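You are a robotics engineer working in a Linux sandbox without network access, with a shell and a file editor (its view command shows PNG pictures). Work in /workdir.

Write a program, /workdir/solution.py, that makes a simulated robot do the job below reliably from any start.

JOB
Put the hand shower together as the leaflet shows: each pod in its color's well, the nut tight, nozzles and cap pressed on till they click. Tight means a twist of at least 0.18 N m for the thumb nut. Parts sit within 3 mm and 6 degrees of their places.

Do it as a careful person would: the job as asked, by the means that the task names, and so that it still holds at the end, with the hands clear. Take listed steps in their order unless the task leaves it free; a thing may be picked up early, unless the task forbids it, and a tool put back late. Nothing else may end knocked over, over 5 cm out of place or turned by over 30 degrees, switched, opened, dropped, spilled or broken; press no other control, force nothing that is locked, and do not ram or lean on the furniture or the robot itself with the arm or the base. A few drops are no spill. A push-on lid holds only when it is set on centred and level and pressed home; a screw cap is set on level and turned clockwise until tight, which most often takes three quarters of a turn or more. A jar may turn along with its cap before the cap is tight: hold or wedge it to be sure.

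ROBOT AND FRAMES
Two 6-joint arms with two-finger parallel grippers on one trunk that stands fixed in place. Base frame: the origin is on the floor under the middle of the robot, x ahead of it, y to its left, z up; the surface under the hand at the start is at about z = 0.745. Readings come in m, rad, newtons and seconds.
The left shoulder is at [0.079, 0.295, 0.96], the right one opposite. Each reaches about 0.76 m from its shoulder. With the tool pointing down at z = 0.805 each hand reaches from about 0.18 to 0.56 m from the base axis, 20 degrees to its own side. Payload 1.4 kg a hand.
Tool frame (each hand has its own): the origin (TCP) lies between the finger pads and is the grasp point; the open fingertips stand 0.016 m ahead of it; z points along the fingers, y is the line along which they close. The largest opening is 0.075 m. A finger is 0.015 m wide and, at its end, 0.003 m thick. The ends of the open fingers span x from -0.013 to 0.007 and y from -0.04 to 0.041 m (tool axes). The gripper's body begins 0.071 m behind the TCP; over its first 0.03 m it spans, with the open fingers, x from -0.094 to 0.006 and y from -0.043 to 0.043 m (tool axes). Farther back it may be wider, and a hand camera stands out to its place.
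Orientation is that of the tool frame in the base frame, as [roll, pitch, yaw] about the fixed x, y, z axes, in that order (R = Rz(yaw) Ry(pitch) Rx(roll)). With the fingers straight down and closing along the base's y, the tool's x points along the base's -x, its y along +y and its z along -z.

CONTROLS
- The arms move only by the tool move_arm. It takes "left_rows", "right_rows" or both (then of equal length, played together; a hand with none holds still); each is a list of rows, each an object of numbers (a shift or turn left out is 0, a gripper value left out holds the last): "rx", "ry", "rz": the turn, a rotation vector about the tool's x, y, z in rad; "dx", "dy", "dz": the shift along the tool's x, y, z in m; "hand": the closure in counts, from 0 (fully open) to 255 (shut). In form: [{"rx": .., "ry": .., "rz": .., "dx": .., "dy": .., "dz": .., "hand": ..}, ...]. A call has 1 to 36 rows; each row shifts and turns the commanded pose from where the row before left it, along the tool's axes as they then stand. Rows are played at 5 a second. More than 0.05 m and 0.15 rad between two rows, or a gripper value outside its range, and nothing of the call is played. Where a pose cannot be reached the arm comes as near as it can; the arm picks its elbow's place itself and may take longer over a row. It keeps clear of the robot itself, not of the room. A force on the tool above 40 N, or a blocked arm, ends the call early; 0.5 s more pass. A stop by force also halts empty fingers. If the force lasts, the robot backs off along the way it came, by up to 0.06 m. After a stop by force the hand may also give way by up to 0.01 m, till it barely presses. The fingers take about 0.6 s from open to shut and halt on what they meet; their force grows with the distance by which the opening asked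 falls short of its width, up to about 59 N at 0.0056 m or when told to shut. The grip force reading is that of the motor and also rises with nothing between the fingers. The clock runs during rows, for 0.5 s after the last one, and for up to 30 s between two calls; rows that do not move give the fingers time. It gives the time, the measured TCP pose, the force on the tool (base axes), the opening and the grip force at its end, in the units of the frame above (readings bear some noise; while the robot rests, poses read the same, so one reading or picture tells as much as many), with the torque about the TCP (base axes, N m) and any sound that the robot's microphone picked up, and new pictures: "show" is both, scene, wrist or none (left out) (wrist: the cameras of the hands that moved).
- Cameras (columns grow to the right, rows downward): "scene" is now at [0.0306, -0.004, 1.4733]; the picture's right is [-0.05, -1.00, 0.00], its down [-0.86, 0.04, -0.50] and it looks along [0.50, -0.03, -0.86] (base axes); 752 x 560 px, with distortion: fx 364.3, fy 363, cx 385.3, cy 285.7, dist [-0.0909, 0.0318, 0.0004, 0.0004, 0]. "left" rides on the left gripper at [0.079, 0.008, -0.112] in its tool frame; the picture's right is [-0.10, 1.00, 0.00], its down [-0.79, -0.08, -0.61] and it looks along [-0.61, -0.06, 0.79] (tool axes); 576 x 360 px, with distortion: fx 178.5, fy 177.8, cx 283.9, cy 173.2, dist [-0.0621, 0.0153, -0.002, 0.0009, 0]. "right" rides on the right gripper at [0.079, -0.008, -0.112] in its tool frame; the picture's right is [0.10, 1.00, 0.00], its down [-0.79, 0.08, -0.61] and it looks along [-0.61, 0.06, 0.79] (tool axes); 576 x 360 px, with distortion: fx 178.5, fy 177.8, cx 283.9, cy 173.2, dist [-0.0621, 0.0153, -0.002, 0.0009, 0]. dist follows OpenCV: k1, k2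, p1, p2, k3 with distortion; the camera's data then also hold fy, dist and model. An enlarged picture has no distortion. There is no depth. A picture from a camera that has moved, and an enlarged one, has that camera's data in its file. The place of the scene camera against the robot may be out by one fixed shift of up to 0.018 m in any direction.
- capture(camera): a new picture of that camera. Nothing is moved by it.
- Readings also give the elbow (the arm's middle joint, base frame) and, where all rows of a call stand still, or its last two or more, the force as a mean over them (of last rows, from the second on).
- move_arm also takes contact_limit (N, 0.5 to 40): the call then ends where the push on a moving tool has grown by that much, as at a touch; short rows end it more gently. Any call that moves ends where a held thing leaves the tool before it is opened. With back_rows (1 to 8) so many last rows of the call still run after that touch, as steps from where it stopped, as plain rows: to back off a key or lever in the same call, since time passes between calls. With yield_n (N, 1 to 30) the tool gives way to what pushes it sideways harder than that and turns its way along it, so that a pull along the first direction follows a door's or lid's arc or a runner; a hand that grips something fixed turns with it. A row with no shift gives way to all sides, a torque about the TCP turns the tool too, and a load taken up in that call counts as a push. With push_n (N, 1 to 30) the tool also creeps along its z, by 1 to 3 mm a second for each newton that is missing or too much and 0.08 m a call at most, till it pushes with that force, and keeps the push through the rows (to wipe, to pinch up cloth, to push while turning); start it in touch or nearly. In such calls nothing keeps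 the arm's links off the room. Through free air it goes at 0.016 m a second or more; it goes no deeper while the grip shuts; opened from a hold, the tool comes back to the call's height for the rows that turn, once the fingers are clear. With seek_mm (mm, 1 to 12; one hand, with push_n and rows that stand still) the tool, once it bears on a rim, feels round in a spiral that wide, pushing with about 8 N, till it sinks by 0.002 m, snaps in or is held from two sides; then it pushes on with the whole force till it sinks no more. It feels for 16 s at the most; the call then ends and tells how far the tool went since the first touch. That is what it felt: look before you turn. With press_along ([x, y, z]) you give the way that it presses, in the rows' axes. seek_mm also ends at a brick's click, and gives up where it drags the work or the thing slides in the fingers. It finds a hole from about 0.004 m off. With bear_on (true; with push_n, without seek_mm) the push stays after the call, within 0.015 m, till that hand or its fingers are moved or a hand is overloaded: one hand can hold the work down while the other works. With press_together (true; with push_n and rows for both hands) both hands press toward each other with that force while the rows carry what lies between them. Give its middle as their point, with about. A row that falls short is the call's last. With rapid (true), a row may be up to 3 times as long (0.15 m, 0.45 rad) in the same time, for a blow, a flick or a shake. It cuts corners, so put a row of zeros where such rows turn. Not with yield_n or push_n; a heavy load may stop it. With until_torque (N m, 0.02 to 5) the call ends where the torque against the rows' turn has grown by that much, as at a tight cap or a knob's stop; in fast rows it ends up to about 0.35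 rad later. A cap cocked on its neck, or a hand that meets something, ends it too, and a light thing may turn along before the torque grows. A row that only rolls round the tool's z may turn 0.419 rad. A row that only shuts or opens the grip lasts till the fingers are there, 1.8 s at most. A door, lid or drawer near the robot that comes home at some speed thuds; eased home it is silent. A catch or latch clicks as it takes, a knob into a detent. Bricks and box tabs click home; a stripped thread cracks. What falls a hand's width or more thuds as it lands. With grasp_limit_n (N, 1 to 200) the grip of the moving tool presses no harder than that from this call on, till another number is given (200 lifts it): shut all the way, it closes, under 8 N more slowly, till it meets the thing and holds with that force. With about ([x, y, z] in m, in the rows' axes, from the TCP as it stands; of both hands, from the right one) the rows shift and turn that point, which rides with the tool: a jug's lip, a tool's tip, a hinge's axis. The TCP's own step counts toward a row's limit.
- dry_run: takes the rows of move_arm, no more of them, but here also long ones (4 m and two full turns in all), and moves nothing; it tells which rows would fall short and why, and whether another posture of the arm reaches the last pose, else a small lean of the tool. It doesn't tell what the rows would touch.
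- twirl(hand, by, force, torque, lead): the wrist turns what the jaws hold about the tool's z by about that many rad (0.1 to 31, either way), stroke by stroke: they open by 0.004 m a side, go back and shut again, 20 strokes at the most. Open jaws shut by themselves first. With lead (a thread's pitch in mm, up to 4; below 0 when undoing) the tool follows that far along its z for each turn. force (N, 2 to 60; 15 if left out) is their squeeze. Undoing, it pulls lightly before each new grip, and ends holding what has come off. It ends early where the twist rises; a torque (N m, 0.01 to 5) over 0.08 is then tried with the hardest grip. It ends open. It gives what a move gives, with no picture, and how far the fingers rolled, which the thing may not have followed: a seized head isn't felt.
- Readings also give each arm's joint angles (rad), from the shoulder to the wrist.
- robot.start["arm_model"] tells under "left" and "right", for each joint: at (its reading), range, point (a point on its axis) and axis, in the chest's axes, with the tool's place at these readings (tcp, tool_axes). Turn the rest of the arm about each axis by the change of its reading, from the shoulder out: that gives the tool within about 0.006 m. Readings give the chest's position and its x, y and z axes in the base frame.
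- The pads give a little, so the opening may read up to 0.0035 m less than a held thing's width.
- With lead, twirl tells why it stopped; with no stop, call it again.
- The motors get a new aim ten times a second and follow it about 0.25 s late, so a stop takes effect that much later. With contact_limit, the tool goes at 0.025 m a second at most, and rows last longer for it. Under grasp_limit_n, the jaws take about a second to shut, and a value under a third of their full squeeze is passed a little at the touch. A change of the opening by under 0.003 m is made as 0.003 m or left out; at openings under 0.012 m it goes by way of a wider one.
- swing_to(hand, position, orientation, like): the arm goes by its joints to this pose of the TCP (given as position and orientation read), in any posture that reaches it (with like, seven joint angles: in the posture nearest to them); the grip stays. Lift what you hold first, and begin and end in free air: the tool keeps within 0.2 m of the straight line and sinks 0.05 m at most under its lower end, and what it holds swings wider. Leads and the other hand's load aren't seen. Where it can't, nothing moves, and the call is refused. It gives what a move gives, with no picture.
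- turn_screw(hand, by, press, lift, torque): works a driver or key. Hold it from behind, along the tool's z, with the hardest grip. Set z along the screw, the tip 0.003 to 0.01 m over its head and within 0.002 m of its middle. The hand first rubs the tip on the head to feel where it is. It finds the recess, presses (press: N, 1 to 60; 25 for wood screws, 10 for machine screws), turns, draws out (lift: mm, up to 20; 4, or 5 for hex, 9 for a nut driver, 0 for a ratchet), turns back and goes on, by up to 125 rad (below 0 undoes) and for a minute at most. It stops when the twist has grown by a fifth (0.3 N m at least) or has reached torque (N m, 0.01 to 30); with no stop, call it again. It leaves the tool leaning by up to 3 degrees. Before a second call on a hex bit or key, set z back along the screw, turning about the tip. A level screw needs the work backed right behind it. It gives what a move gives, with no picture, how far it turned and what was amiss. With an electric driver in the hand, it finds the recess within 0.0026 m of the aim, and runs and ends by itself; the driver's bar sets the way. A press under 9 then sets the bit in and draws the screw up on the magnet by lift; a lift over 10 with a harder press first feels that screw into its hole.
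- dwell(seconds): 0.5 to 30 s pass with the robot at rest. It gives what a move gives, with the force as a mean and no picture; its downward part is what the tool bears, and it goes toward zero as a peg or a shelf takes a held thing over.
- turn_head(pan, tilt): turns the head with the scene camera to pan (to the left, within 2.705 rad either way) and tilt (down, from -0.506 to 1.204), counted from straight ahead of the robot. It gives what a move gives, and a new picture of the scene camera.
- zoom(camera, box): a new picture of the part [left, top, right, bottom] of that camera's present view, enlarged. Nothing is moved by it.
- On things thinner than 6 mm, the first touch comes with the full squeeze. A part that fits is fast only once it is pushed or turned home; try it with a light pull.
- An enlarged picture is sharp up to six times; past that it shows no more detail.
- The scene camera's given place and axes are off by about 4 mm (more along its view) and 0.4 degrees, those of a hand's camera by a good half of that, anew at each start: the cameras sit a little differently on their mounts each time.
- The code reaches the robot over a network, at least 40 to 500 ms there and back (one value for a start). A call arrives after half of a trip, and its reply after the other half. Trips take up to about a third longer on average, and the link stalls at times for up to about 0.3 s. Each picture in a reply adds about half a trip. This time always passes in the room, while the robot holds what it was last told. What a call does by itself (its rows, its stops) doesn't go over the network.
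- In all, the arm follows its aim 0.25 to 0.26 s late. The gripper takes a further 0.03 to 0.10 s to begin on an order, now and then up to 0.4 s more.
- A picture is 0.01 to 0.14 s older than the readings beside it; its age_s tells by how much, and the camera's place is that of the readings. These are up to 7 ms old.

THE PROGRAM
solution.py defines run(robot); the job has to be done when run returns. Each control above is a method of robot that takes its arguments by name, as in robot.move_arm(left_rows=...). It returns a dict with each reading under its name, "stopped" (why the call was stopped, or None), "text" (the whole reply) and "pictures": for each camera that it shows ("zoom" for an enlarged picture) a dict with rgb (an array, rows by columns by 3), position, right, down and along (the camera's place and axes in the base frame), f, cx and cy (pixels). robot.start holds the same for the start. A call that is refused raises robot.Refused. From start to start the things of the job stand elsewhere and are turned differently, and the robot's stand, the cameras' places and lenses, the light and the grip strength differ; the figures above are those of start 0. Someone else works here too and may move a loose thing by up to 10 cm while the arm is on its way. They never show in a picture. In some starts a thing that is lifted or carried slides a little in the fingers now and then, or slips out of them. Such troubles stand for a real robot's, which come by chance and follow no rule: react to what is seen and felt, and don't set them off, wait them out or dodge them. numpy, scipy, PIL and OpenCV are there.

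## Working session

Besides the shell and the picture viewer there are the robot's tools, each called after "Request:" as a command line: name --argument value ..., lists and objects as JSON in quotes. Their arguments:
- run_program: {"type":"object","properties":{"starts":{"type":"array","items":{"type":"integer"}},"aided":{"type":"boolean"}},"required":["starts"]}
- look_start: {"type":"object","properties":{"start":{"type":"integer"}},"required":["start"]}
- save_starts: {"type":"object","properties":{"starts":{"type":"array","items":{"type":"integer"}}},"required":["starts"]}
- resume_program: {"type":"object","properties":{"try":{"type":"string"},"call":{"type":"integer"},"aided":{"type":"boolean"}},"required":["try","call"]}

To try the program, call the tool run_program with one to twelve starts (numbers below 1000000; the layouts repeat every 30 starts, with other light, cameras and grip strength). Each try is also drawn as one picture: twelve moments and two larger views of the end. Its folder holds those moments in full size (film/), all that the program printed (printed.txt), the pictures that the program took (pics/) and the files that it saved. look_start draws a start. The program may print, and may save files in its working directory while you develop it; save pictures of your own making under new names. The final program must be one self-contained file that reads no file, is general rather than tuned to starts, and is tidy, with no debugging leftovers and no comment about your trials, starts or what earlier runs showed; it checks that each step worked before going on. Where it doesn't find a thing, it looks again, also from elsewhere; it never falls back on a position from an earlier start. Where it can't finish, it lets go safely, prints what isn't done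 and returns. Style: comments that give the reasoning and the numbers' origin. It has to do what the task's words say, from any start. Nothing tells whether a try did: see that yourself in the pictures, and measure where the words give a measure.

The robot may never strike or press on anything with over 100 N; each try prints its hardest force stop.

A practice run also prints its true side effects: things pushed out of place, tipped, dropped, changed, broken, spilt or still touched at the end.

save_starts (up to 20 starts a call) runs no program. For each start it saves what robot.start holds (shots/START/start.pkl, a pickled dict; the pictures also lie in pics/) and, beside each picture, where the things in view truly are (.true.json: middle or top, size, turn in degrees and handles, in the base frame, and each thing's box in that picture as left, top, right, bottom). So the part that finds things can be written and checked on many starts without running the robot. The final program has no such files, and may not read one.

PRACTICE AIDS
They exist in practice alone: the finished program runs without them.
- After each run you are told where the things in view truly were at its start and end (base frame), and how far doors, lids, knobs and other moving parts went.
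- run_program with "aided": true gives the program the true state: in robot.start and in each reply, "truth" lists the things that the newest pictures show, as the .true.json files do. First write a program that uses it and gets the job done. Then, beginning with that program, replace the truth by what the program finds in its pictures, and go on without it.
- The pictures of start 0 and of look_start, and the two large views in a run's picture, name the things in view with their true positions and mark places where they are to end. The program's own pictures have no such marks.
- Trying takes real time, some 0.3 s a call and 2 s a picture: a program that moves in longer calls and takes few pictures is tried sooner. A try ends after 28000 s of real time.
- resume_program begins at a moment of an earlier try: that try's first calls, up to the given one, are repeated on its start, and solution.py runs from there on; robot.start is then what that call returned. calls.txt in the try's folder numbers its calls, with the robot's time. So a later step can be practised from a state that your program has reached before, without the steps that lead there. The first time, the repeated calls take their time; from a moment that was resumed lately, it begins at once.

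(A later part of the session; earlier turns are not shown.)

```bash
cd /workdir && cat parts/70_plan.py parts/80_job.py
```

```text
# ---------------------------------------------------------------- choosing how to grip and go

def around(part_pose, kind, margin):
    """Points round a part, for framing it in a picture."""
    reach = kind.radius * MM + margin
    return apply(part_pose, [(*reach * ray(angle), z) for angle in np.arange(8) * np.pi / 4
                             for z in (0, kind.height * MM)])


class Planner:
    """Chooses hands, grips, paths and places by reach and clearance."""
    TILTS = np.array([0, 8, 16, 24, 32, 40, 46, 50, 53]) * DEG
    STEEPEST = 17 * DEG      # a part held more aslant than this is not fitted but gripped anew
    GAPE = 7 * MM            # between each pad and a part as the fingers go down round it
    RELEASE = 3.5 * MM       # and as they leave it
    OVER = 16 * MM           # height at which a hand or a held part arrives over its target

    def __init__(self, table, hands):
        self.table, self.hands = table, hands

    def cost(self, hand, poses, high, skin, without, spare=1.0):
        """Cost of working at tool poses that are approached from `high`; inf where it cannot be."""
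        out = poses[:, :3, 3] - (*hand.hub, 0)
        out *= (1, 1, 0) / np.linalg.norm(out[:, :2], axis=1, keepdims=True)
        # The pose has to stay in reach when the camera has corrected it by a centimetre.
        q, room = hand.chain.solve(hand.asked(shifted([poses, high], spare * 12 * MM * out)))
        room = room.reshape(2, -1).min(0)
        cost = np.full(len(poses), np.inf)
        for i in np.flatnonzero(room > spare * 0.08):
            gap = self.table.clearance([poses[i], (poses[i] + high[i]) / 2], skin, without).min()
            over_table = apply(poses[i], skin[skin[:, 2] < 0])[:, 2].min() - TABLE
            if gap > spare * 1.5 * MM and over_table > 8 * MM:
                cost[i] = 0.3 * abs(q[i, 5]) + 0.25 * max(0, 10 - gap / MM) + 2 * max(0, 0.3 - room[i])
        return cost

    def grasp(self, part, yaw, tilt, side):
        """The tool's pose round a standing part; the fingers lean toward `yaw` by `tilt`."""
        kind = part.kind
        axes = turn(UP * yaw) @ turn((0, -tilt, 0)) @ DOWN
        # Leaning dips the corner of the fingertips, which lies 5.5 mm off their middle.
        tip = np.r_[part.xy, TABLE + max(kind.tip, 2.5 + 5.5 * np.sin(tilt)) * MM]
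        return frame(tip + axes @ ((0, side * kind.offset * MM, 0) - Hand.TIP), axes)

    def approach(self, kind):
        """How far the fingers come down from where they first see a part."""
        return (max(kind.height, 26) - kind.tip) * MM + self.OVER

    def grasps(self, hand, part, spare=1.0):
        """Ways for a hand to take a part, cheapest first: (cost, yaw, tilt, side)."""
        kind = part.kind
        yaws = bearing(part.xy - hand.hub) + np.arange(-105, 106, 15) * DEG
        if kind is SHOWER:
            # With the pads along the handle its weight cannot swivel the post between them.
            yaws = part.yaw + np.array([-90, 90]) * DEG
        ways = list(itertools.product(yaws, self.TILTS, (1, -1) if kind.offset else (1,)))
        poses = np.array([self.grasp(part, *way) for way in ways])
        skin = Fingers(kind.width * MM + 2 * self.GAPE).skin(hand.mount)
        costs = self.cost(hand, poses, backed(poses, self.approach(kind)), skin, (part,), spare)
        costs += [way[1] / DEG / 8 for way in ways]
        return [(costs[i], *ways[i]) for i in np.argsort(costs) if np.isfinite(costs[i])]

    def setting(self, hand, part, grip, target, spare=1.0):
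        """The cheapest way to set a held part on a target: cost and the part's yaw."""
        yaws = target.yaws
        poses = np.array([standing(target.xy, yaw, target.height) @ inverse(grip) for yaw in yaws])
        skin = Fingers(part.kind.width * MM + 2 * self.RELEASE).skin(hand.mount)
        high = shifted(poses, UP * (target.over - target.height))
        costs = self.cost(hand, poses, high, skin, (part,), spare)
        return costs.min(), yaws[costs.argmin()]

    def transfer(self, part, target, steepest=np.pi, spare=1.0):
        """The cheapest (hand, way of gripping) that takes a part to a target, or None."""
        options = [(cost, hand, way) for hand in self.hands
                   for cost, *way in self.grasps(hand, part, spare) if way[1] <= steepest]
        best, choice = np.inf, None
        for cost, hand, way in sorted(options, key=lambda option: option[0]):
            if cost < best:
                grip = inverse(self.grasp(part, *way)) @ part.pose
                cost += self.setting(hand, part, grip, target)[0]
                if cost < best:
                    best, choice = cost, (hand, way)
        return choice

    def fingertip(self, part, out, heading, tilt, roll):
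        """The pose in which the shut fingers press on a part to drag it toward `heading`."""
        radius, height = part.kind.shape.rim() * MM
        # A small part is pressed behind its middle, lest it tip; a large one at its near edge.
        spot = -0.6 * radius * ray(heading) if radius < 20 * MM else (7 * MM - radius) * ray(out)
        axes = turn(UP * out) @ turn((0, -tilt, 0)) @ DOWN @ turn(UP * roll)
        corners = np.vstack(Fingers(0).pieces()[:-1]) @ axes.T
        return frame(np.r_[part.xy + spot, TABLE + height] - corners[corners[:, 2].argmin()], axes)

    def dragging(self, hand, part, length):
        """The cheapest way to drag a part inward: the arguments for `fingertip`, or None."""
        out = bearing(part.xy - hand.hub)
        tubes = self.table.tubes(without=(part,))

        def crowding(angle):
            path = part.xy - np.outer((0.3, 0.65, 1), length * ray(out + angle))
            gaps = np.linalg.norm(path[:, None] - tubes[:, :2], axis=2) - tubes[:, 3]
            return abs(angle) + 100 * max(0, (part.kind.radius + 20) * MM - gaps.min())

        heading = out + np.pi + min(np.arange(-60, 61, 15) * DEG, key=crowding)
        # The fingers stand 44 mm off the wrist's axis, so a rolled hand reaches farther.
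        ways = [(out, heading, tilt * DEG, roll * DEG)
                for tilt in (0, 20, 36, 44, 48, 52, 56, 60) for roll in (-90, -60, 0, 60, 90)]
        poses = np.array([self.fingertip(part, *way) for way in ways])
        ends = shifted(poses, np.r_[length * ray(heading), 0])
        costs = self.cost(hand, poses, ends, Fingers(0).skin(hand.mount), (part,), spare=0.3)
        costs += [way[2] for way in ways]
        return ways[costs.argmin()] if np.isfinite(costs.min()) else None

    def route(self, hand, goal):
        """A path to a true pose: the lowest one that passes well over everything."""
        skin = hand.skin(max(hand.width, 30 * MM))
        without = (hand.held,)
        ends = np.array([hand.true, goal])
        wanted = min(20 * MM, self.table.clearance(ends, skin, without).min() - 2 * MM)
        last = hand.reach(hand.asked(goal))[0]
        best, path = -np.inf, None
        for rise in (0, 0.025, 0.05, 0.08, 0.12, 0.17):
            stops = [hand.q]
            for end in ends:
                lift = ends[:, 2, 3].min() + rise - end[2, 3]
                if lift > 0:
                    q, room = hand.chain.solve(hand.asked(hand.raised(end, lift)))
                    stops += list(q[room > 0])
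            legs = list(zip(stops, stops[1:] + [last]))
            fine = np.vstack([hand.between(*leg, pace=0.3) for leg in legs])
            poses = [hand.truly(pose, hand.error) for pose in hand.chain.forward(fine)[0]]
            lowest = min(apply(pose, skin)[:, 2].min() for pose in poses) - TABLE
            gap = min(lowest + 10 * MM, self.table.clearance(poses, skin, without).min())
            if gap > best:
                best, path = gap, np.vstack([hand.between(*leg) for leg in legs])
            if gap >= wanted:
                break
        return path


@dataclass
class Target:
    """Where a part is to be set: the heights of its foot there and on arrival, its possible yaws."""
    xy: np.ndarray
    height: float
    over: float
    yaws: np.ndarray


# ---------------------------------------------------------------- looking round and moving parts

ROUND = np.arange(24) * 15 * DEG     # the yaws tried for a part whose yaw is free


class Handler:
    """Finds, takes and sets down parts; one hand works at a time while the other waits aside."""

    def __init__(self, robot):
        self.robot = robot
        self.hands = [Hand(robot, side) for side in ('left', 'right')]
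        self.table = Table()
        self.planner = Planner(self.table, self.hands)
        self.out = list(self.hands)      # hands that are over the table
        self.todo = list(ORDER)
        self.seats = []
        self.well_colours = None

    def travel(self, hand, goal):
        self.park(but=hand)
        if not self.out:
            hand.anchor()
        self.out = [hand]
        hand.follow(self.planner.route(hand, goal))

    def park(self, but=None):
        """Take hands aside, out of each other's way and of the scene camera's view."""
        for hand in [hand for hand in self.out if hand is not but]:
            outward = np.sign(hand.hub[1])
            rest = frame((*hand.hub + (0.07, outward * 0.2), TABLE + 0.235),
                         turn(UP * outward * 50 * DEG) @ DOWN)
            hand.follow(self.planner.route(hand, rest))
            self.out.remove(hand)

    def overview(self, camera, lens, correction=np.eye(4)):
        """The table from a camera's present place, from tiles that are enlarged three times."""
        area = np.linspace(Overview.NEAR_RIGHT, Overview.FAR_LEFT, 5).T
        marks = [(x, y, TABLE) for x, y in itertools.product(*area)]
        pixels = lens.project(apply(inverse(lens.pose), marks)).clip(0, lens.size)
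        size = lens.size / 3
        corners = [np.linspace(low, high - step, int(np.ceil((high - low) / step - 1e-6)))
                   for low, high, step in zip(pixels.min(0), pixels.max(0), size)]
        boxes = [np.r_[corner, corner + size].tolist() for corner in itertools.product(*corners)]
        return Overview([self.robot.zoom(camera=camera, box=box)['pictures']['zoom'] for box in boxes],
                        correction)

    def survey(self):
        """Look the table over until the body and the part that is next have been found."""
        table = self.table

        def has_next():
            return not self.todo or any(part.kind is self.todo[0] for part in table.loose)

        self.park()
        for pan in (0.0, 0.35, -0.35):
            reply = self.robot.turn_head(pan=pan, tilt=0.95)
            view = self.overview('scene', Lens(reply['pictures']['scene']))
            found = view.find(self.todo, assembled(self.seats))
            table.body = next((part for part in found if part.kind is SHOWER), None)
            table.loose = [part for part in found if part is not table.body]
            if pan == 0:
                table.inland, table.others = view.ground(found)
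            if table.body:
                self.well_colours = self.well_colours or view.well_colours(table.body)
                if has_next():
                    return
        if not table.body:
            raise Trouble('the body is not to be seen')
        # The hands' cameras see behind the things that hide a part from the head.
        for hand, aside in itertools.product(self.hands, (0.06, 0.3)):
            self.travel(hand, frame((0.36, np.sign(hand.hub[1]) * aside, TABLE + 0.2), DOWN))
            lens = Lens(self.robot.capture(camera=hand.side)['pictures'][hand.side])
            view = self.overview(hand.side, lens, hand.true @ hand.mount @ inverse(lens.pose))
            for part in view.find(self.todo, table.body.shape):
                if part.kind is self.todo[0] and norm(part.xy - table.body.xy) > 0.06:
                    part.doubt = 12 * MM
                    return table.loose.append(part)
        raise Trouble(f'the {self.todo[0].name} is not to be seen')

    def sight(self, hand, part, doubt):
        """Measure a standing part with a hand's camera; gives the picture."""
        part.doubt = max(part.doubt, doubt)
        margin = 3 * np.sqrt(part.doubt ** 2 + hand.doubt[0, 0]) + 8 * MM
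        picture = hand.look(around(part.pose, part.kind, margin))
        if not hand.measure(picture, part):
            raise Trouble(f'the {part.kind.name} is not where it was')
        return picture

    def check_hold(self, hand, picture=None):
        """Measure how the held part sits in the fingers; it must not have swivelled much."""
        kind, before = hand.held.kind, hand.grip
        if not hand.spans(kind):
            raise Trouble(f'the {kind.name} is not in the fingers')
        found = picture and hand.feel(picture, 0.7 * MM)
        found = found or hand.feel(hand.look(around(hand.carried, kind, 9 * MM)), 1.5 * MM)
        if not found or lean(inverse(before) @ hand.grip) > 8 * DEG:
            raise Trouble(f'the {kind.name} has shifted in the fingers')

    def approach(self, hand, part, pose):
        """Bring the open fingers above a pose at a part, and measure the part."""
        self.travel(hand, backed(pose, self.planner.approach(part.kind)))
        if not hand.calibrated:
            hand.calibrate()
        hand.open(part.kind.width * MM + 2 * self.planner.GAPE)
        self.sight(hand, part, 5 * MM)

    def take(self, hand, part, way):
        kind, planner = part.kind, self.planner
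        self.approach(hand, part, planner.grasp(part, *way))
        if kind is SHOWER:
            way = (way[0] + wrap(part.yaw + np.pi / 2 - way[0], np.pi), *way[1:])
        goal, misses = planner.grasp(part, *way), []
        for back in (planner.approach(kind) - 8 * MM, *[12 * MM] * 5):
            hand.descend(backed(goal, back), goal, misses)
            self.sight(hand, part, 2.5 * MM)
            goal = planner.grasp(part, *way)
            miss = inverse(hand.true) @ goal
            across, along = miss[:2, 3], miss[2, 3]
            if norm(across) < 6 * MM and abs(along) < 2 * MM and lean(miss) < 1.5 * DEG:
                if norm(across) > 1.5 * MM:
                    hand.inch(hand.true[:2, :2] @ across, Hand.TIP)
                # The pads overlap a nozzle's band by only 7 mm.
                if abs(goal[2, 3] - hand.true[2, 3]) < 2 * MM:
                    break
        hand.shut()
        hand.held, hand.grip = part, inverse(hand.true) @ part.pose
        hand.grip[1, 3] = -way[2] * kind.offset * MM
        hand.lift(45 * MM)
        self.check_hold(hand)

    def over(self, hand, target):
        """Carry the held part to above a target; gives the yaw that it is to have there."""
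        for spare in (1, 0.1):
            cost, yaw = self.planner.setting(hand, hand.held, hand.grip, target, spare)
            if np.isfinite(cost):
                self.travel(hand, standing(target.xy, yaw, target.over) @ inverse(hand.grip))
                return yaw
        raise Trouble(f'the {hand.held.kind.name} cannot be set down as it is held')

    def let_go(self, hand):
        hand.relax()
        hand.open(hand.width + 2 * self.planner.RELEASE + 2 * MM)
        hand.held = None

    def put(self, hand, target):
        """Set the held part down on the table."""
        part = hand.held
        yaw = self.over(hand, target)
        hand.feel(hand.look(around(hand.carried, part.kind, 9 * MM)), 1.5 * MM)
        hand.move(standing(target.xy, yaw, 8 * MM) @ inverse(hand.grip), step=10 * MM, settle=False)
        hand.move(standing(target.xy, yaw, -5 * MM) @ inverse(hand.grip), step=3 * MM, settle=False, rest=1)
        part.xy, part.yaw = hand.carried[:2, 3], bearing(hand.carried[:2, 0])
        self.let_go(hand)
        hand.lift(self.planner.approach(part.kind))
        self.sight(hand, part, 4 * MM)

    def free_spots(self, part, hands, keep_off=()):
        """Targets on free table where one of these hands, upright, can take a part; best first."""
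        table = self.table
        spots = np.mgrid[0.2:0.56:0.015, -0.5:0.5:0.015].reshape(2, -1).T
        tubes = np.vstack([table.tubes(without=(part,)), *keep_off])
        gap = np.linalg.norm(spots[:, None] - tubes[:, :2], axis=2) - tubes[:, 3]
        gap = (gap - 25 * MM * (tubes[:, 4] > TABLE + 0.05)).min(1)
        gap = np.minimum(gap, table.margin(spots) + 10 * MM) - part.kind.radius * MM
        away = np.min([np.abs(np.linalg.norm(spots - hand.hub, axis=1) - 0.36) for hand in hands], axis=0)
        cost = (np.maximum(0, 0.045 - gap) * 10 + np.maximum(0, away - 0.07) * 5
                + np.linalg.norm(spots - part.xy, axis=1))
        cost[gap < 18 * MM] = np.inf
        for _ in range(12):
            if np.isfinite(cost.min()):
                spot = spots[cost.argmin()]
                yield Target(spot, 0, 45 * MM, ROUND)
                cost[np.linalg.norm(spots - spot, axis=1) < 0.04] = np.inf

    def shift(self, part, targets):
        """Move a part to the first of these targets that a hand can take it to; tells if one could."""
        for spare, target in itertools.product((1, 0.3), targets):
            choice = self.planner.transfer(part, target, spare=spare)
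            if choice:
                self.take(choice[0], part, choice[1])
                self.put(choice[0], target)
                return True
        return False

    def drag(self, part):
        """Draw a part that no grip reaches nearer, with the shut fingertips pressed on its top."""
        planner, length = self.planner, 70 * MM
        hand = min(self.hands, key=lambda hand: norm(part.xy - hand.hub))
        way = planner.dragging(hand, part, length)
        if not way:
            raise Trouble(f'there is no way to move the {part.kind.name}')
        self.approach(hand, part, planner.fingertip(part, *way))
        hand.open(0)
        misses = []
        for _ in range(6):
            hover = shifted(planner.fingertip(part, *way), np.r_[-hand.drift(Hand.TIP), 1] * 7 * MM)
            hand.descend(backed(hover, 12 * MM), hover, misses)
            self.sight(hand, part, 2.5 * MM)
            miss = planner.fingertip(part, *way)[:3, 3] - hand.true[:3, 3]
            if norm(miss[:2] + miss[2] * hand.drift(Hand.TIP)) < 2 * MM:
                break
        hand.dip(3 * MM - miss[2], Hand.TIP)
        # The pads grip better than the table does, so a light push takes the part along.
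        pull = np.r_[length * ray(way[1]), 0]
        hand.move(shifted(hand.true, pull), step=5 * MM, settle=False, push=2.5)
        part.xy = part.xy + pull[:2]
        hand.relax()
        hand.lift(35 * MM)
        self.sight(hand, part, 8 * MM)

    def ferry(self, part, hands, keep_off=()):
        """Bring a part to a free spot within easy reach of one of these hands."""
        for _ in range(3):
            if self.shift(part, self.free_spots(part, hands, keep_off)):
                return
            self.drag(part)
        raise Trouble(f'the {part.kind.name} cannot be gripped')

    def withdraw(self):
        """After trouble: get the hands clear, and put back what one of them still holds."""
        for hand in self.out:
            part = hand.held
            if not part or hand.width < 4 * MM:
                self.let_go(hand)
            low = apply(hand.true, hand.skin(hand.width))[:, 2].min() - TABLE
            if low < 0.1:
                # Higher than the finished shower, whatever the hand was in or beside.
                hand.lift(0.105 - low)
            if hand.held:
                yaws = np.array([part.yaw]) if part.kind is SHOWER else ROUND
                for target in (Target(part.xy, 0, 55 * MM, yaws), *self.free_spots(part, [hand])):
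                    if np.isfinite(self.planner.setting(hand, part, hand.grip, target, 0.1)[0]):
                        return self.put(hand, target)
                raise Trouble(f'there is no place for the {part.kind.name}')
```

```bash
cd /workdir && cat parts/90_steps.py; cat build.py; cat dev/trace.py; ls dev; cat dev/mock.py
```

```text
# ---------------------------------------------------------------- the leaflet's steps

class Job(Handler):
    SWEEP = 105 * DEG    # the wrist rolls this far either way; its limit is 118 degrees
    THREAD = 6.1         # mm that the nut is screwed down, at 1 mm a turn
    TIGHT = 0.29         # N m: the 0.18 asked for, and three times the reading's noise on top

    def __init__(self, robot):
        super().__init__(robot)
        self.turned = 0.0        # by how much (rad) the nut has been turned
        self.twists = [0.0]      # with which it has resisted, step by step
        self.tight = False

    def work(self):
        self.persist(self.survey)
        self.persist(self.place_body)
        while self.todo:
            self.persist(self.assemble)
            if self.seats[-1].kind is THUMB:
                self.persist(self.tighten)
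        self.park()

    def persist(self, step):
        """Do a step; after trouble clear the hands, look again and try anew."""
        for attempt in range(6):
            try:
                if attempt:
                    self.withdraw()
                    self.survey()
                return step()
            except (Trouble, self.robot.Refused) as trouble:
                print(f'Trouble: {trouble}.')
                for hand in self.out:
                    hand.mistrust(5 * MM, 3 * MM, 1 * DEG)
        raise Hopeless

    # -- step 1: the body goes where upright hands can work on it

    def work_places(self):
        """Places for the body, best first, each with the parts that are in the way there."""
        table, body = self.table, self.table.body
        loose = np.array([(*part.xy, part.kind.radius * MM) for part in table.loose])
        found = []
        for x, y, twist in np.mgrid[0.28:0.52:0.01, -0.15:0.151:0.015, -24:25:8].reshape(3, -1).T:
            there = Part(SHOWER, (x, y), body.yaw + twist * DEG)
            # An upright hand reaches 0.48 m from its arm's hub.
            near, far = sorted(norm(there.xy - hand.hub) for hand in self.hands)
            spine = there.xy + np.outer(np.arange(0, 0.21, 0.02), ray(there.yaw))
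            radius = np.where(np.arange(len(spine)) == 0, 62 * MM, 13 * MM)
            if near > 0.445 or (table.margin(spine) < radius).any():
                continue
            other_gaps, gaps = ((np.linalg.norm(spine[:, None] - things[:, :2], axis=2)
                                 - radius[:, None] - things[:, 2]).min(0)
                                for things in (table.others[:, [0, 1, 3]], loose))
            if other_gaps.min(initial=1) < 0.04:
                continue
            cost = (40 * max(0, near - 0.42) + 25 * max(0, far - 0.44) + 40 * max(0, far - 0.48)
                    + np.where(gaps < 0.016, 1.2, 20 * np.maximum(0, 0.03 - gaps)).sum()
                    + abs(twist) / 100 + 0.5 * norm(there.xy - body.xy))
            found.append((cost, there, [part for part, gap in zip(table.loose, gaps) if gap < 0.016]))
        return [place[1:] for place in sorted(found, key=lambda place: place[0])]

    def place_body(self):
        body = self.table.body
        if not any(hand.calibrated for hand in self.hands):
            # The body cannot be mistaken for a neighbour, so the scene camera's error is found on it.
            ways = [(cost, hand, way) for hand in self.hands for cost, *way in self.planner.grasps(hand, body)]
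            if not ways:
                raise Trouble('the body is out of reach')
            _, first, way = min(ways, key=lambda option: option[0])
            self.approach(first, body, self.planner.grasp(body, *way))
            for hand in set(self.hands) - {first}:
                hand.error[:2], hand.doubt[:2, :2] = first.error[:2], np.eye(2) * (7 * MM) ** 2
        for there, in_the_way in self.work_places()[:40]:
            target = Target(there.xy, 0, 55 * MM, np.array([there.yaw]))
            if norm(there.xy - body.xy) < 15 * MM and not in_the_way:
                return
            for part in in_the_way:
                self.ferry(part, self.hands, [there.tubes()])
            if self.shift(body, [target]):
                return
        raise Trouble('there is no place for the body')

    # -- steps 2 to 9: a part goes into its seat

    def free_seats(self, kind):
        places = [np.zeros(2)]
        if kind in PODS:
            places = [WELLS[self.well_colours.index(kind)]]
        if kind is SPRAY:
            twist = next(seat.twist for seat in self.seats if seat.kind is FRONT)
            places = [hole for hole in HOLES @ turn(UP * twist)[:2, :2].T
                      if all(norm(hole - seat.xy) > 10 for seat in self.seats if seat.kind is SPRAY)]
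        return [Seat(kind, place, kind.seat) for place in places]

    def target(self, seat):
        body = self.table.body
        yaws = body.yaw + np.arange(4) * np.pi / 2 if seat.kind is FRONT else ROUND
        top = body.shape.tubes[:, 5].max() * MM
        return Target(seat.pose(body)[:2, 3], seat.height * MM, top + 14 * MM, yaws)

    def fetch(self, kind):
        """Take a part in such a way that it can be fitted; gives the hand and the seat."""
        parts = sorted((part for part in self.table.loose if part.kind is kind),
                       key=lambda part: norm(part.xy - self.table.body.xy))
        if not parts:
            raise Trouble(f'the {kind.name} has not been seen')
        seats = self.free_seats(kind)
        fitter = min(self.hands, key=lambda hand: min(norm(self.target(seat).xy - hand.hub) for seat in seats))
        for _ in range(3):
            for seat in seats:
                choice = self.planner.transfer(parts[0], self.target(seat), self.planner.STEEPEST)
                if choice:
                    self.take(choice[0], parts[0], choice[1])
                    return choice[0], seat
            self.ferry(parts[0], [fitter])
        raise Trouble(f'no hand can take the {kind.name} to the body')

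    def peek(self, hand, seat):
        """The face plate hides the body from the camera, so it is held aside for the look."""
        def above(aside=0):
            pose = seat.pose(self.table.body, self.target(seat).over)
            return shifted(pose, aside) @ inverse(hand.grip)

        away = bearing(-hand.true[:2, 0])
        asides = [55 * MM * np.r_[ray(away + angle * DEG), 0]
                  for angle in (0, 45, -45, 90, -90, 135, -135)]
        aside = asides[np.argmax(hand.can_reach([above(1.2 * aside) for aside in asides]))]
        # The hand arrives in the direction in which it will return, so that the backlash stays put.
        hand.move(above(), above(1.2 * aside), above(aside), step=12 * MM)
        self.sight(hand, self.table.body, 5 * MM)
        hand.move(above(), step=12 * MM)

    def gauge(self, hand, seat):
        """See the held part and the body in one picture: the way to its seat, and its height."""
        body, kind = self.table.body, seat.kind
        picture = hand.look(np.vstack([around(hand.carried, kind, 5 * MM),
                                       around(seat.pose(body), kind, 12 * MM)]))
        self.check_hold(hand, picture)
        if kind is not FRONT and not hand.measure(picture, body):
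            self.sight(hand, body, 6 * MM)
        return seat.pose(body)[:2, 3] - hand.carried[:2, 3], hand.carried[2, 3] - TABLE

    def align(self, hand, seat, level):
        """Hold the part just above `level`, so that a dip takes it into its seat; gives its height."""
        foot = hand.grip[:3, 3]

        def hover(rise=0.0):
            there = seat.pose(self.table.body, level + 6 * MM + rise)
            return shifted(there, (*-6 * MM * hand.drift(foot), 0)) @ inverse(hand.grip)

        misses = []
        hand.descend(hover(8 * MM), hover(), misses)
        for attempts_left in range(5, -1, -1):
            miss, height = self.gauge(hand, seat)
            miss -= (height - level) * hand.drift(foot)
            askew = turn_vector(hover()[:3, :3] @ hand.true[:3, :3].T)
            askew[2] *= bool(seat.kind.symmetry)
            far_off = norm(miss) > 5 * MM or not 0 < height - level < 11 * MM or norm(askew) > 2 * DEG
            if not attempts_left or not far_off and norm(miss) < 0.9 * MM:
                return height
            if far_off:
                hand.descend(hover(14 * MM), hover(), misses)
            else:
                hand.inch(miss, foot)

    def lower(self, hand, seat, height):
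        hand.move(seat.pose(self.table.body, height) @ inverse(hand.grip), step=3 * MM, settle=False, rest=2)

    def works_in(self, hand, seat, level):
        """Stir the part until it has sunk below `level`; tells whether it has."""
        for effort in range(4):
            miss, height = self.gauge(hand, seat)
            if height < level or effort == 3 or norm(miss) > 6 * MM:
                return height < level
            if effort:
                hand.press(1 + 2 * effort)
            # The face plate's square hole has to meet the post's corners, too.
            wiggle = (5 + 2 * effort) * DEG if seat.kind is FRONT else 0
            hand.stir(miss, hand.grip[:3, 3], (8 + 4 * effort) * MM, wiggle)

    def slides_home(self, hand, seat):
        """Lead a loosely fitting part past its narrow places and down; tells whether it went."""
        first, *later = ((seat.height + entry) * MM for entry in seat.kind.entries)
        hand.dip(self.align(hand, seat, first) - first + 6 * MM, hand.grip[:3, 3])
        # Only the readings tell the face plate's height, and under load they are up to 3 mm low.
        sunk = 4 * MM if seat.kind is FRONT else 1.2 * MM
        if not self.works_in(hand, seat, first - sunk):
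            return False
        for level in later:
            self.lower(hand, seat, level - 8 * MM)
            if not self.works_in(hand, seat, level - sunk):
                return False
        if seat.kind is THUMB:
            seat.height += self.THREAD
        self.lower(hand, seat, (seat.height - 4) * MM)
        return self.works_in(hand, seat, (seat.height + 3) * MM)

    def clicks_home(self, hand, seat):
        """Set a nozzle or the cap on and press until it clicks; tells whether it did."""
        level = (seat.height + seat.kind.entries[0]) * MM
        hand.clicked = False
        hand.dip(self.align(hand, seat, level) - level + 5 * MM, hand.grip[:3, 3])
        miss, _ = self.gauge(hand, seat)
        if norm(miss) > 1.5 * MM:
            hand.stir(miss, hand.grip[:3, 3], 6 * MM)
        # They click at 10 to 14 N; the wrist buckles above 25 N.
        for force in (8, 14, 19, 23):
            if not hand.clicked:
                hand.press(force)
                self.gauge(hand, seat)  # DEV
        return hand.clicked

    def rise_of(self, hand, seat):
        """Look at a part that has been let go: how far it is above its seat (inf if it is not there)."""
        body = self.table.body
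        rest = assembled(other for other in self.seats if other is not seat)
        body.shape = rest + seat.kind.shape.moved(*seat.xy, seat.height, seat.twist)
        try:
            offset = hand.inspect(self.sight(hand, body, 3 * MM), body, seat, rest)
            if offset is not None and seat.kind.symmetry:
                seat.twist += offset[1]
        finally:
            body.shape = assembled(self.seats)
        return np.inf if offset is None else offset[0]

    def assemble(self):
        kind, body = self.todo[0], self.table.body
        hand, seat = self.fetch(kind)
        part = hand.held
        seat.twist = self.over(hand, self.target(seat)) - body.yaw
        self.check_hold(hand)
        for _ in range(3):
            seat.height = kind.seat
            if kind is FRONT:
                self.peek(hand, seat)
            else:
                self.sight(hand, body, 5 * MM)
            if self.clicks_home(hand, seat) if kind.clicks else self.slides_home(hand, seat):
                self.let_go(hand)
                gripped_at = hand.true
                hand.lift(30 * MM)
                rise = self.rise_of(hand, seat)
                if rise < 2.5 * MM or kind.clicks:
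                    self.seats.append(seat)
                    self.todo.pop(0)
                    self.table.loose.remove(part)
                    body.shape = assembled(self.seats)
                    return
                hand.move(gripped_at)
                hand.shut()
                hand.held = part
                self.check_hold(hand)
            hand.lift((kind.seat + kind.entries[0] + 12) * MM + TABLE - hand.carried[2, 3])
        raise Trouble(f'the {kind.name} does not go home')

    # -- step 7: the nut is turned home

    def tighten(self):
        """Screw the nut down stroke by stroke, regripping it, until the twist is enough."""
        body, nut = self.table.body, self.seats[-1]
        hand = min(self.hands, key=lambda hand: norm(body.xy - hand.hub))
        outward = bearing(body.xy - hand.hub)

        def tool(axis, roll, tip):
            axes = turn(UP * (outward + roll)) @ DOWN
            return frame(np.r_[axis, TABLE + tip] - axes @ Hand.TIP, axes)

        def arc(axis, end, tips, step):
            """A path from the present roll to `end`, in rows of `step` (rad)."""
            start = wrap(bearing(-hand.true[:2, 0]) - outward)
            rows = np.linspace((start, tips[0]), (end, tips[1]), int(abs(end - start) / step) + 2)
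            return hand.reach(hand.asked([tool(axis, *row) for row in rows[1:]]))

        self.travel(hand, tool(body.xy, self.SWEEP, (nut.height + 30) * MM))
        if not hand.calibrated:
            hand.calibrate()
        hand.open((THUMB.width + 18) * MM)
        self.sight(hand, body, 5 * MM)
        twists, free = self.twists, (self.THREAD - 0.75) * 2 * np.pi
        idle = []        # what the wrist's own friction adds to the twist
        for _ in range(20):
            # The fingertips stay well above the face plate's hub, which is as wide as the nut.
            tip = (nut.height + 5) * MM
            hand.follow(np.vstack([
                arc(body.xy, self.SWEEP, (tip + 4 * MM, tip + 12 * MM), 0.14),
                hand.reach(hand.asked([tool(body.xy, self.SWEEP, tip + up * MM) for up in (8, 4, 1, 0)]))]))
            rise = self.rise_of(hand, nut)
            if np.isinf(rise):
                raise Trouble('the thumb nut is not to be seen on its rod')
            nut.height += rise / MM / 2
            hand.shut()
            if not hand.spans(THUMB):
                raise Trouble('the thumb nut is not in the fingers')
            # The pads have centred the hand on the nut; across them the picture tells where it is.
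            *axis, tip = apply(hand.true, Hand.TIP) - UP * TABLE
            axis += hand.true[:2, 0] * (hand.true[:2, 0] @ (body.xy - axis))
            roll, strained = self.SWEEP, 0.0
            while roll > -self.SWEEP and strained < 50 * DEG and twists[-1] < self.TIGHT:
                # The twist rises over some 35 degrees, and then the body would turn along.
                rising = max(twists[-2:]) > 0.08
                step = 6 * DEG if rising else max(25 * DEG, free - self.turned)
                strained += step * rising
                end, fast = max(roll - step, -self.SWEEP), step > 25 * DEG
                try:
                    # Pushing down holds the body on the table.
                    hand.follow(arc(axis, end, (tip, tip), 0.13 if fast else 0.07), settle=False, rest=1,
                                push=7 + 10 * strained, **{'until_torque': 0.22} if fast else {})
                    twists.append(hand.twist - np.median(idle or [0.05]))
                except Stopped:
                    end = wrap(bearing(-hand.true[:2, 0]) - outward)
                    twists.append(0.1)
                if fast and twists[-1] < 0.08:
                    idle.append(hand.twist)
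                self.turned += roll - end
                nut.height = max(THUMB.seat, nut.height - (roll - end) / (2 * np.pi))
                roll = end
                say('  roll %.0f twist %.2f h %.1f turned %.2f' % (roll / DEG, twists[-1], nut.height, self.turned / 2 / np.pi), handstate(hand))  # DEV
            hand.relax()
            hand.open((THUMB.width + 18) * MM)
            if twists[-1] >= (self.TIGHT if strained < 50 * DEG else 0.22):
                hand.lift(25 * MM)
                nut.height = THUMB.seat
                # A nut that has jammed on its way down twists as hard as a tight one.
                self.tight = self.rise_of(hand, nut) < 2.5 * MM or self.turned > free
                break
        if not self.tight:
            raise Trouble('the thumb nut does not get tight')


def run(robot):
    job = Job(robot)
    try:
        job.work()
        print('The hand shower is assembled.')
    except Hopeless:
        with contextlib.suppress(Trouble, robot.Refused):
            job.withdraw()
        with contextlib.suppress(Trouble, robot.Refused):
            job.park()
        left = [kind.name for kind in job.todo] + ['tightening the nut'] * (not job.tight)
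        print('Not done:', ', '.join(left) or 'taking the hands aside')
import sys,glob,re
# usage: build.py [final] [extra files appended]
args=sys.argv[1:]; final='final' in args
src=''.join(open(f).read() for f in sorted(glob.glob('parts/*.py')))
if final: src=''.join(l for l in src.splitlines(True) if '# DEV' not in l)
for f in args:
    if f.endswith('.py'): src+='\n\n'+open(f).read()
open('solution.py','w').write(src)
compile(src,'solution.py','exec'); print(len(src.splitlines()),'lines')
import copy,pickle,os,time,functools,traceback
np.set_printoptions(precision=1,suppress=True,linewidth=200,floatmode='fixed')
_log=open('log.txt','w',buffering=1);_state=dict(calls=0,clock=0,pics=0,depth=0,truth=None)
os.makedirs('fit',exist_ok=True)
def say(*a): print('%3d %5.0f'%(_state['calls'],_state['clock']),' '*_state['depth'],*a,file=_log)
class Spy:
    def __init__(s,r): s._r=r;s.start=r.start;s.Refused=r.Refused
    def __getattr__(s,n):
        f=getattr(s._r,n)
        def g(**k):
            r=f(**k);_state['calls']+=1;_state['clock']=r.get('clock',_state['clock'])
            if r.get('truth'): _state['truth']=r['truth']
            if r.get('pictures'): _state['pics']+=1
            if r.get('stopped'): say('STOPPED',r['stopped'])
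            if r.get('sound') or r.get('sounds'): say('SOUND',r.get('sound'),r.get('sounds'))
            odd=[l for l in r['text'].splitlines() if not l.startswith(('left','right','clock','chest','head')) ] if n not in('zoom','capture') else []
            odd=[l for l in odd if not l.startswith('truth')]
            odd=[l for l in odd if not l.startswith(('stops so far','picture'))]
            if odd: say('TEXT',n,odd,[k for k in r if not k.startswith(('left','right','clock','chest','head'))])
            return r
        return g
def short(v):
    if isinstance(v,Hand): return v.side
    if isinstance(v,Part): return '%s@%s'%(v.kind.name,v.xy*1e3)
    if isinstance(v,Kind): return v.name
    if isinstance(v,Seat): return v.kind.name
    if isinstance(v,Target): return 'T%s'%(v.xy*1e3)
    if isinstance(v,np.ndarray) and v.shape==(4,4): return str((v[:3,3]-[0,0,TABLE])*1e3)
    if isinstance(v,np.ndarray) and v.ndim==1 and len(v)<4 and abs(v).max()<1: return str(v*1e3)
    if isinstance(v,float): return '%.4g'%v
    if isinstance(v,(list,tuple)): return '('+','.join(short(x) for x in v[:4])+')'
    return str(v)[:40]
def traced(cls,names,after=None):
    for n in names.split():
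        if not hasattr(cls,n): continue
        def mk(f,n):
            @functools.wraps(f)
            def g(self,*a,**k):
                if not after: say(n,*map(short,a))
                _state['depth']+=1
                try: r=f(self,*a,**k)
                except Exception as e:
                    _state['depth']-=1;say('!!',n,repr(e)[:150]);raise
                _state['depth']-=1
                if after: say(n,*after(self,a,r))
                return r
            return g
        setattr(cls,n,mk(getattr(cls,n),n))
def handstate(h):
    r=h.reply;s='tcp%s'%((h.true[:3,3]-[0,0,TABLE])*1e3)
    if h.held: s+=' foot%s lean %.1f'%((h.carried[:3,3]-[0,0,TABLE])*1e3,lean(h.carried)/DEG)
    return s+' F%s Mz %.2f w %.1f'%(np.array(r.get(h.side+'_mean force',r[h.side+'_force'])),r[h.side+'_wrist_torque'][2],h.width*1e3)
_fit=Picture.fit
def fit(self,shape,pose_of,cov,hidden=None,blind=None,**k):
    m=_fit(self,shape,pose_of,cov,hidden,blind,**k);_state['match']=m
    if self.size[0]<1000:
        if not hasattr(self,'im'): self.im=np.clip(255*(self.rgb/255.)**0.7,0,255).astype(np.uint8);self.n=0;self.name='fit/%03d'%_state['calls'];self.rec=[]
        T=pose_of(m.x);P,D=shape.edges(inverse(T)[:3,3])
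        if hidden is not None: P=P[~hidden(T,P)]
        col=[(0,255,0),(255,0,255),(255,255,0),(0,255,255)][self.n%4]
        for u in self.project(apply(T,P))[::2]: cv2.circle(self.im,tuple(int(round(a*16)) for a in u),10,col,-1,cv2.LINE_AA,4)
        cv2.putText(self.im,'%s q%.2f'%(self.name[4:],m.quality),(4,14+14*self.n),0,0.45,col,1,cv2.LINE_AA);self.n+=1
        cv2.imwrite(self.name+'.jpg',self.im[...,::-1],[cv2.IMWRITE_JPEG_QUALITY,92])
        self.rec.append(dict(T=T,x=m.x,cov=cov,q=m.quality,T0=pose_of(0*m.x),hand=_state.get('hand')))
        pickle.dump(dict(pic=_state['pics'],f=self.focal,c=self.centre,rgb=self.rgb.astype(np.uint8),rec=self.rec,truth=_state['truth']),open(self.name+'.pkl','wb'))
    return m
Picture.fit=fit
_screens=Hand.screens
def screens(self,picture,with_held):
    _state['hand']=dict(side=self.side,width=self.width,mount=self.mount,grip=self.grip,held=self.held and self.held.kind.name,true=self.true,with_held=with_held)
    return _screens(self,picture,with_held)
Hand.screens=screens
def _view(s): cv2.imwrite('fit/view%03d.jpg'%_state['calls'],s.rgb[...,::-1].astype(np.uint8));return ''
def _m(): m=_state['match'];return 'q%.2f n%d'%(m.quality,m.count)
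traced(Job,'survey approach take put ferry place_body assemble slides_home clicks_home peek tighten drag erect withdraw tamp')
traced(Hand,'inspect',lambda s,a,r:(a[2].kind.name,_m(),_state['match'].x*[1e3,1e3,1e3,1/DEG],'model h %.1f'%a[2].height))
traced(Overview,'find',lambda s,a,r:(_view(s),len(r),*map(short,r)))
traced(Job,'travel',lambda s,a,r:(a[0].side,'to',short(a[1]),handstate(a[0])))
traced(Hand,'move',lambda s,a,r:('to',short(a[-1]),handstate(s)))
traced(Hand,'inch',lambda s,a,r:(a[0]*1e3,handstate(s)))
traced(Hand,'shut press twist stir dip',lambda s,a,r:(*map(short,a),handstate(s)))
traced(Job,'gauge',lambda s,a,r:(r[0]*1e3,'h %.1f'%(r[1]*1e3),handstate(a[0])))
traced(Hand,'calibrate',lambda s,a,r:(_m(),_state['match'].x*1e3))
traced(Hand,'measure',lambda s,a,r:(a[1].kind.name,_m(),'dx',_state['match'].x*[1e3,1e3,1/DEG,1e3,1e3,1e3,1/DEG,1/DEG,1/DEG],'at',a[1].xy*1e3,'%.1f'%(a[1].yaw/DEG),'err',s.error*[1e3,1e3,1e3,1/DEG,1/DEG,1/DEG]))
traced(Hand,'feel',lambda s,a,r:(_m(),'dx',_state['match'].x*np.repeat([1e3,1/DEG],3),'grip',s.grip[:3,3]*1e3))
_moves=[];_follow=Arm.follow
def follow(self,path,settle=True,**o):
    if 1: return _follow(self,path,settle,**o)
    d=dict(side=self.side,q0=self.q,aim0=self.aim,path=np.array(path),aims=self.leads(path),settle=settle,held=getattr(self,'held',None) and self.held.kind.name,call=_state['calls'])
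    _follow(self,path,settle,**o);d.update(q=self.q,J=self.jacobian);_moves.append(d);pickle.dump(_moves,open('moves.pkl','wb'))
Arm.follow=follow
_KINDS=[SHOWER,*PODS,SPACER,PLATE,WHEEL,FRONT,THUMB,SPRAY,COVER]
def _enc(v,memo):
    if isinstance(v,Kind): return ('K',_KINDS.index(v))
    if isinstance(v,Hand) and memo.get('top'): return ('H',v.side)
    if isinstance(v,(Part,Shape,Table,Seat)):
        if id(v) in memo: return ('R',id(v))
        memo[id(v)]=1;return ('O',type(v).__name__,id(v),{k:_enc(x,memo) for k,x in vars(v).items()})
    if isinstance(v,(list,tuple,set)): return ('L',type(v).__name__,[_enc(x,memo) for x in v])
    if isinstance(v,dict): return ('D',[(_enc(k,memo),_enc(x,memo)) for k,x in v.items()])
    return ('V',v)
def _dec(e,memo):
    t=e[0]
    if t=='K': return _KINDS[e[1]]
    if t=='H': return memo[e[1]]
    if t=='R': return memo[e[1]]
    if t=='O':
        o=object.__new__(globals()[e[1]]);memo[e[2]]=o;vars(o).update({k:_dec(x,memo) for k,x in e[3].items()});return o
    if t=='L': return dict(list=list,tuple=tuple,set=set)[e[1]](_dec(x,memo) for x in e[2])
    if t=='D': return {_dec(k,memo):_dec(x,memo) for k,x in e[1]}
    return e[1]
def checkpoint(job,tag=''):
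    memo=dict(top=1);st={k:v for k,v in job.robot.start.items() if k!='pictures'}
    st['pictures']={c:{**p,'rgb':np.zeros((*p['rgb'].shape[:2],0))} for c,p in job.robot.start['pictures'].items()}
    job.table.inland=job.table.inland.astype(np.float16);d=dict(start=st,job={k:_enc(v,memo) for k,v in vars(job).items() if k not in('robot','hands','planner','scout')},
      hands=[{k:_enc(v,memo) for k,v in vars(h).items() if k not in('robot','reply','chain','lens')} for h in job.hands])
    pickle.dump(d,open('ck_%d.pkl'%_state['calls'],'wb'));say('CHECKPOINT',tag)
def restore(robot,path):
    d=pickle.load(open(path,'rb'));spy=Spy(robot);spy.start=d['start'];job=Job(spy);memo={h.side:h for h in job.hands}
    for k,e in d['job'].items():
        v=_dec(e,memo)
        if k=='table': vars(job.table).update(vars(v))
        else: setattr(job,k,v)
    r=spy.dwell(seconds=0.5)
    for h,hd in zip(job.hands,d['hands']): vars(h).update({k:_dec(e,memo) for k,e in hd.items()});h.read(r)
    return job


_persist=Job.persist
def persist(self,step):
    _persist(self,step);checkpoint(self,step.__name__+' '+(self.seats[-1].kind.name if self.seats else ''))
Job.persist=persist
def print(*a,file=None):
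    import builtins
    if file is None: say('PRINT',*a)
    builtins.print(*a,file=file)
_run=run
def run(robot):
    try: _run(Spy(robot))
    except Exception: say(traceback.format_exc()[-900:]);raise
an1.py
an2.py
an3.py
an4.py
c1.py
c2.py
c3.py
c4.py
c5.py
c6.py
c7.py
c8.py
e20.py
e21.py
e22.py
ed.py
exp1.py
exp2.py
exp3.py
exp4.py
exp5.py
exp6.py
exp7.py
f1.py
g_body.py
geo2.py
k1.py
k2.py
lib.py
mock.py
offplan.py
s1.py
s2.py
s3.py
s4.py
s5.py
show.py
trace.py
import glob,pickle,sys,time,json,os,traceback
exec(''.join(open(f).read() for f in sorted(glob.glob('/workdir/parts/*.py'))))
np.set_printoptions(precision=0,suppress=True,linewidth=200)
say=lambda *a:None;handstate=lambda h:''
K={'body':SHOWER,'white':PODS[0],'black':PODS[1],'orange':PODS[2],'spacer':SPACER,'spreader':PLATE,'rotor':WHEEL,'face':FRONT,'nozzle':SPRAY,'nut':THUMB,'cap':COVER}
S={}
def send(self,aims,rest=0,hand=None,**o):
    for a in np.atleast_2d(aims):
        q0=self.q;self.q=np.clip(self.q,a-self.PLAY[0],a-self.PLAY[1]);S['rows']+=1
        if S.get('screw'): S['turn']+=abs(self.q[5]-q0[5])
    S['rows']+=rest+4;self.aim=a.copy();(self.pose,),(self.jacobian,)=self.chain.forward(self.q)
    self.twist=0.05+max(0,S['turn']-38)*0.46
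    if hand is not None:
        j=S['job'];self.width=0.075*(1-hand/255)
        if hand==255: self.width=min(j.table.loose+[j.table.body],key=lambda p:norm(p.xy-self.true[:2,3])-p.kind.offset*MM).kind.width*MM if not(j.seats and j.seats[-1].kind is THUMB and S['turn']<38.6 and norm(j.table.body.xy-self.true[:2,3])<.02) else .0266
Arm.send=send
Hand.look=lambda s,p:S.__setitem__('rows',S['rows']+4);Hand.measure=Hand.feel=lambda *a:True;Hand.inspect=lambda *a:np.zeros(2)
def calibrate(s): s.calibrated=True
Hand.calibrate=calibrate
def press(s,f): s.clicked=True
Hand.press=press
_follow=Arm.follow
def follow(s,p,settle=True,push=0,**o):
    S['screw']=push>5;_follow(s,p,settle,0,**o);S['screw']=0
Arm.follow=follow
_drag=Handler.drag
def drag(self,part):
    h=min(self.hands,key=lambda h:norm(part.xy-h.hub));w=self.planner.dragging(h,part,.08)
    S['log']+=' DRAG:%s %.3f %s'%(part.kind.name[:3],norm(part.xy-h.hub),w and np.array(w)/DEG);_drag(self,part)
Handler.drag=drag
def survey(self):
    self.park()
    if self.table.body: return
    T=S['truth'];P=[]
    for t in T:
        for w,k in K.items():
            if w in t['name']:
                p=Part(k,t['centre'][:2],t['yaw']*DEG)
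                if k is SHOWER: p.xy-=0.0745*ray(p.yaw);self.table.body=p
                else: self.table.loose.append(p)
    self.well_colours=PODS
    f=f"/workdir/runs/019_start{S['n']+60}/survey.pkl"
    if os.path.exists(f):
        ov=Overview(pickle.load(open(f,'rb'))['tiles']);F=ov.find(ORDER,BODY);self.table.inland,self.table.others=ov.ground(F)
        self.table.others[:,:2]+=self.table.body.xy-[p for p in F if p.kind is SHOWER][0].xy
    else: self.table.inland=np.tile((0.95-np.arange(800)*MM-min(t['centre'][0] for t in T)+.04)[:,None],(1,1400))
Handler.survey=survey
_take=Handler.take
def take(self,hand,part,way):
    S['log']+=' %s:%s%d'%(part.kind.name[:3],hand.side[0],round(way[1]/DEG));_take(self,hand,part,way)
Handler.take=take
_init=Handler.__init__
def init(self,r): _init(self,r);S['job']=self
Handler.__init__=init
def print(*a): S['log']+=' ['+' '.join(map(str,a))+']'
for n in map(int,sys.argv[1:]):
    class R:
        start=pickle.load(open(f'/workdir/shots/{n}/start.pkl','rb'))
        class Refused(Exception): pass
    S.update(n=n,rows=0,turn=0,log='',truth=json.load(open(f'/workdir/shots/{n}/pics/000_scene.true.json'))['things']);t=time.time()
    try: run(R)
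    except Exception: traceback.print_exc()
    sys.stdout.write('%d robot %.0fs cpu %.0fs body %s %s\n'%(n,S['rows']/5,time.time()-t,S['job'].table.body.xy*1e3,S['log']));sys.stdout.flush()
```

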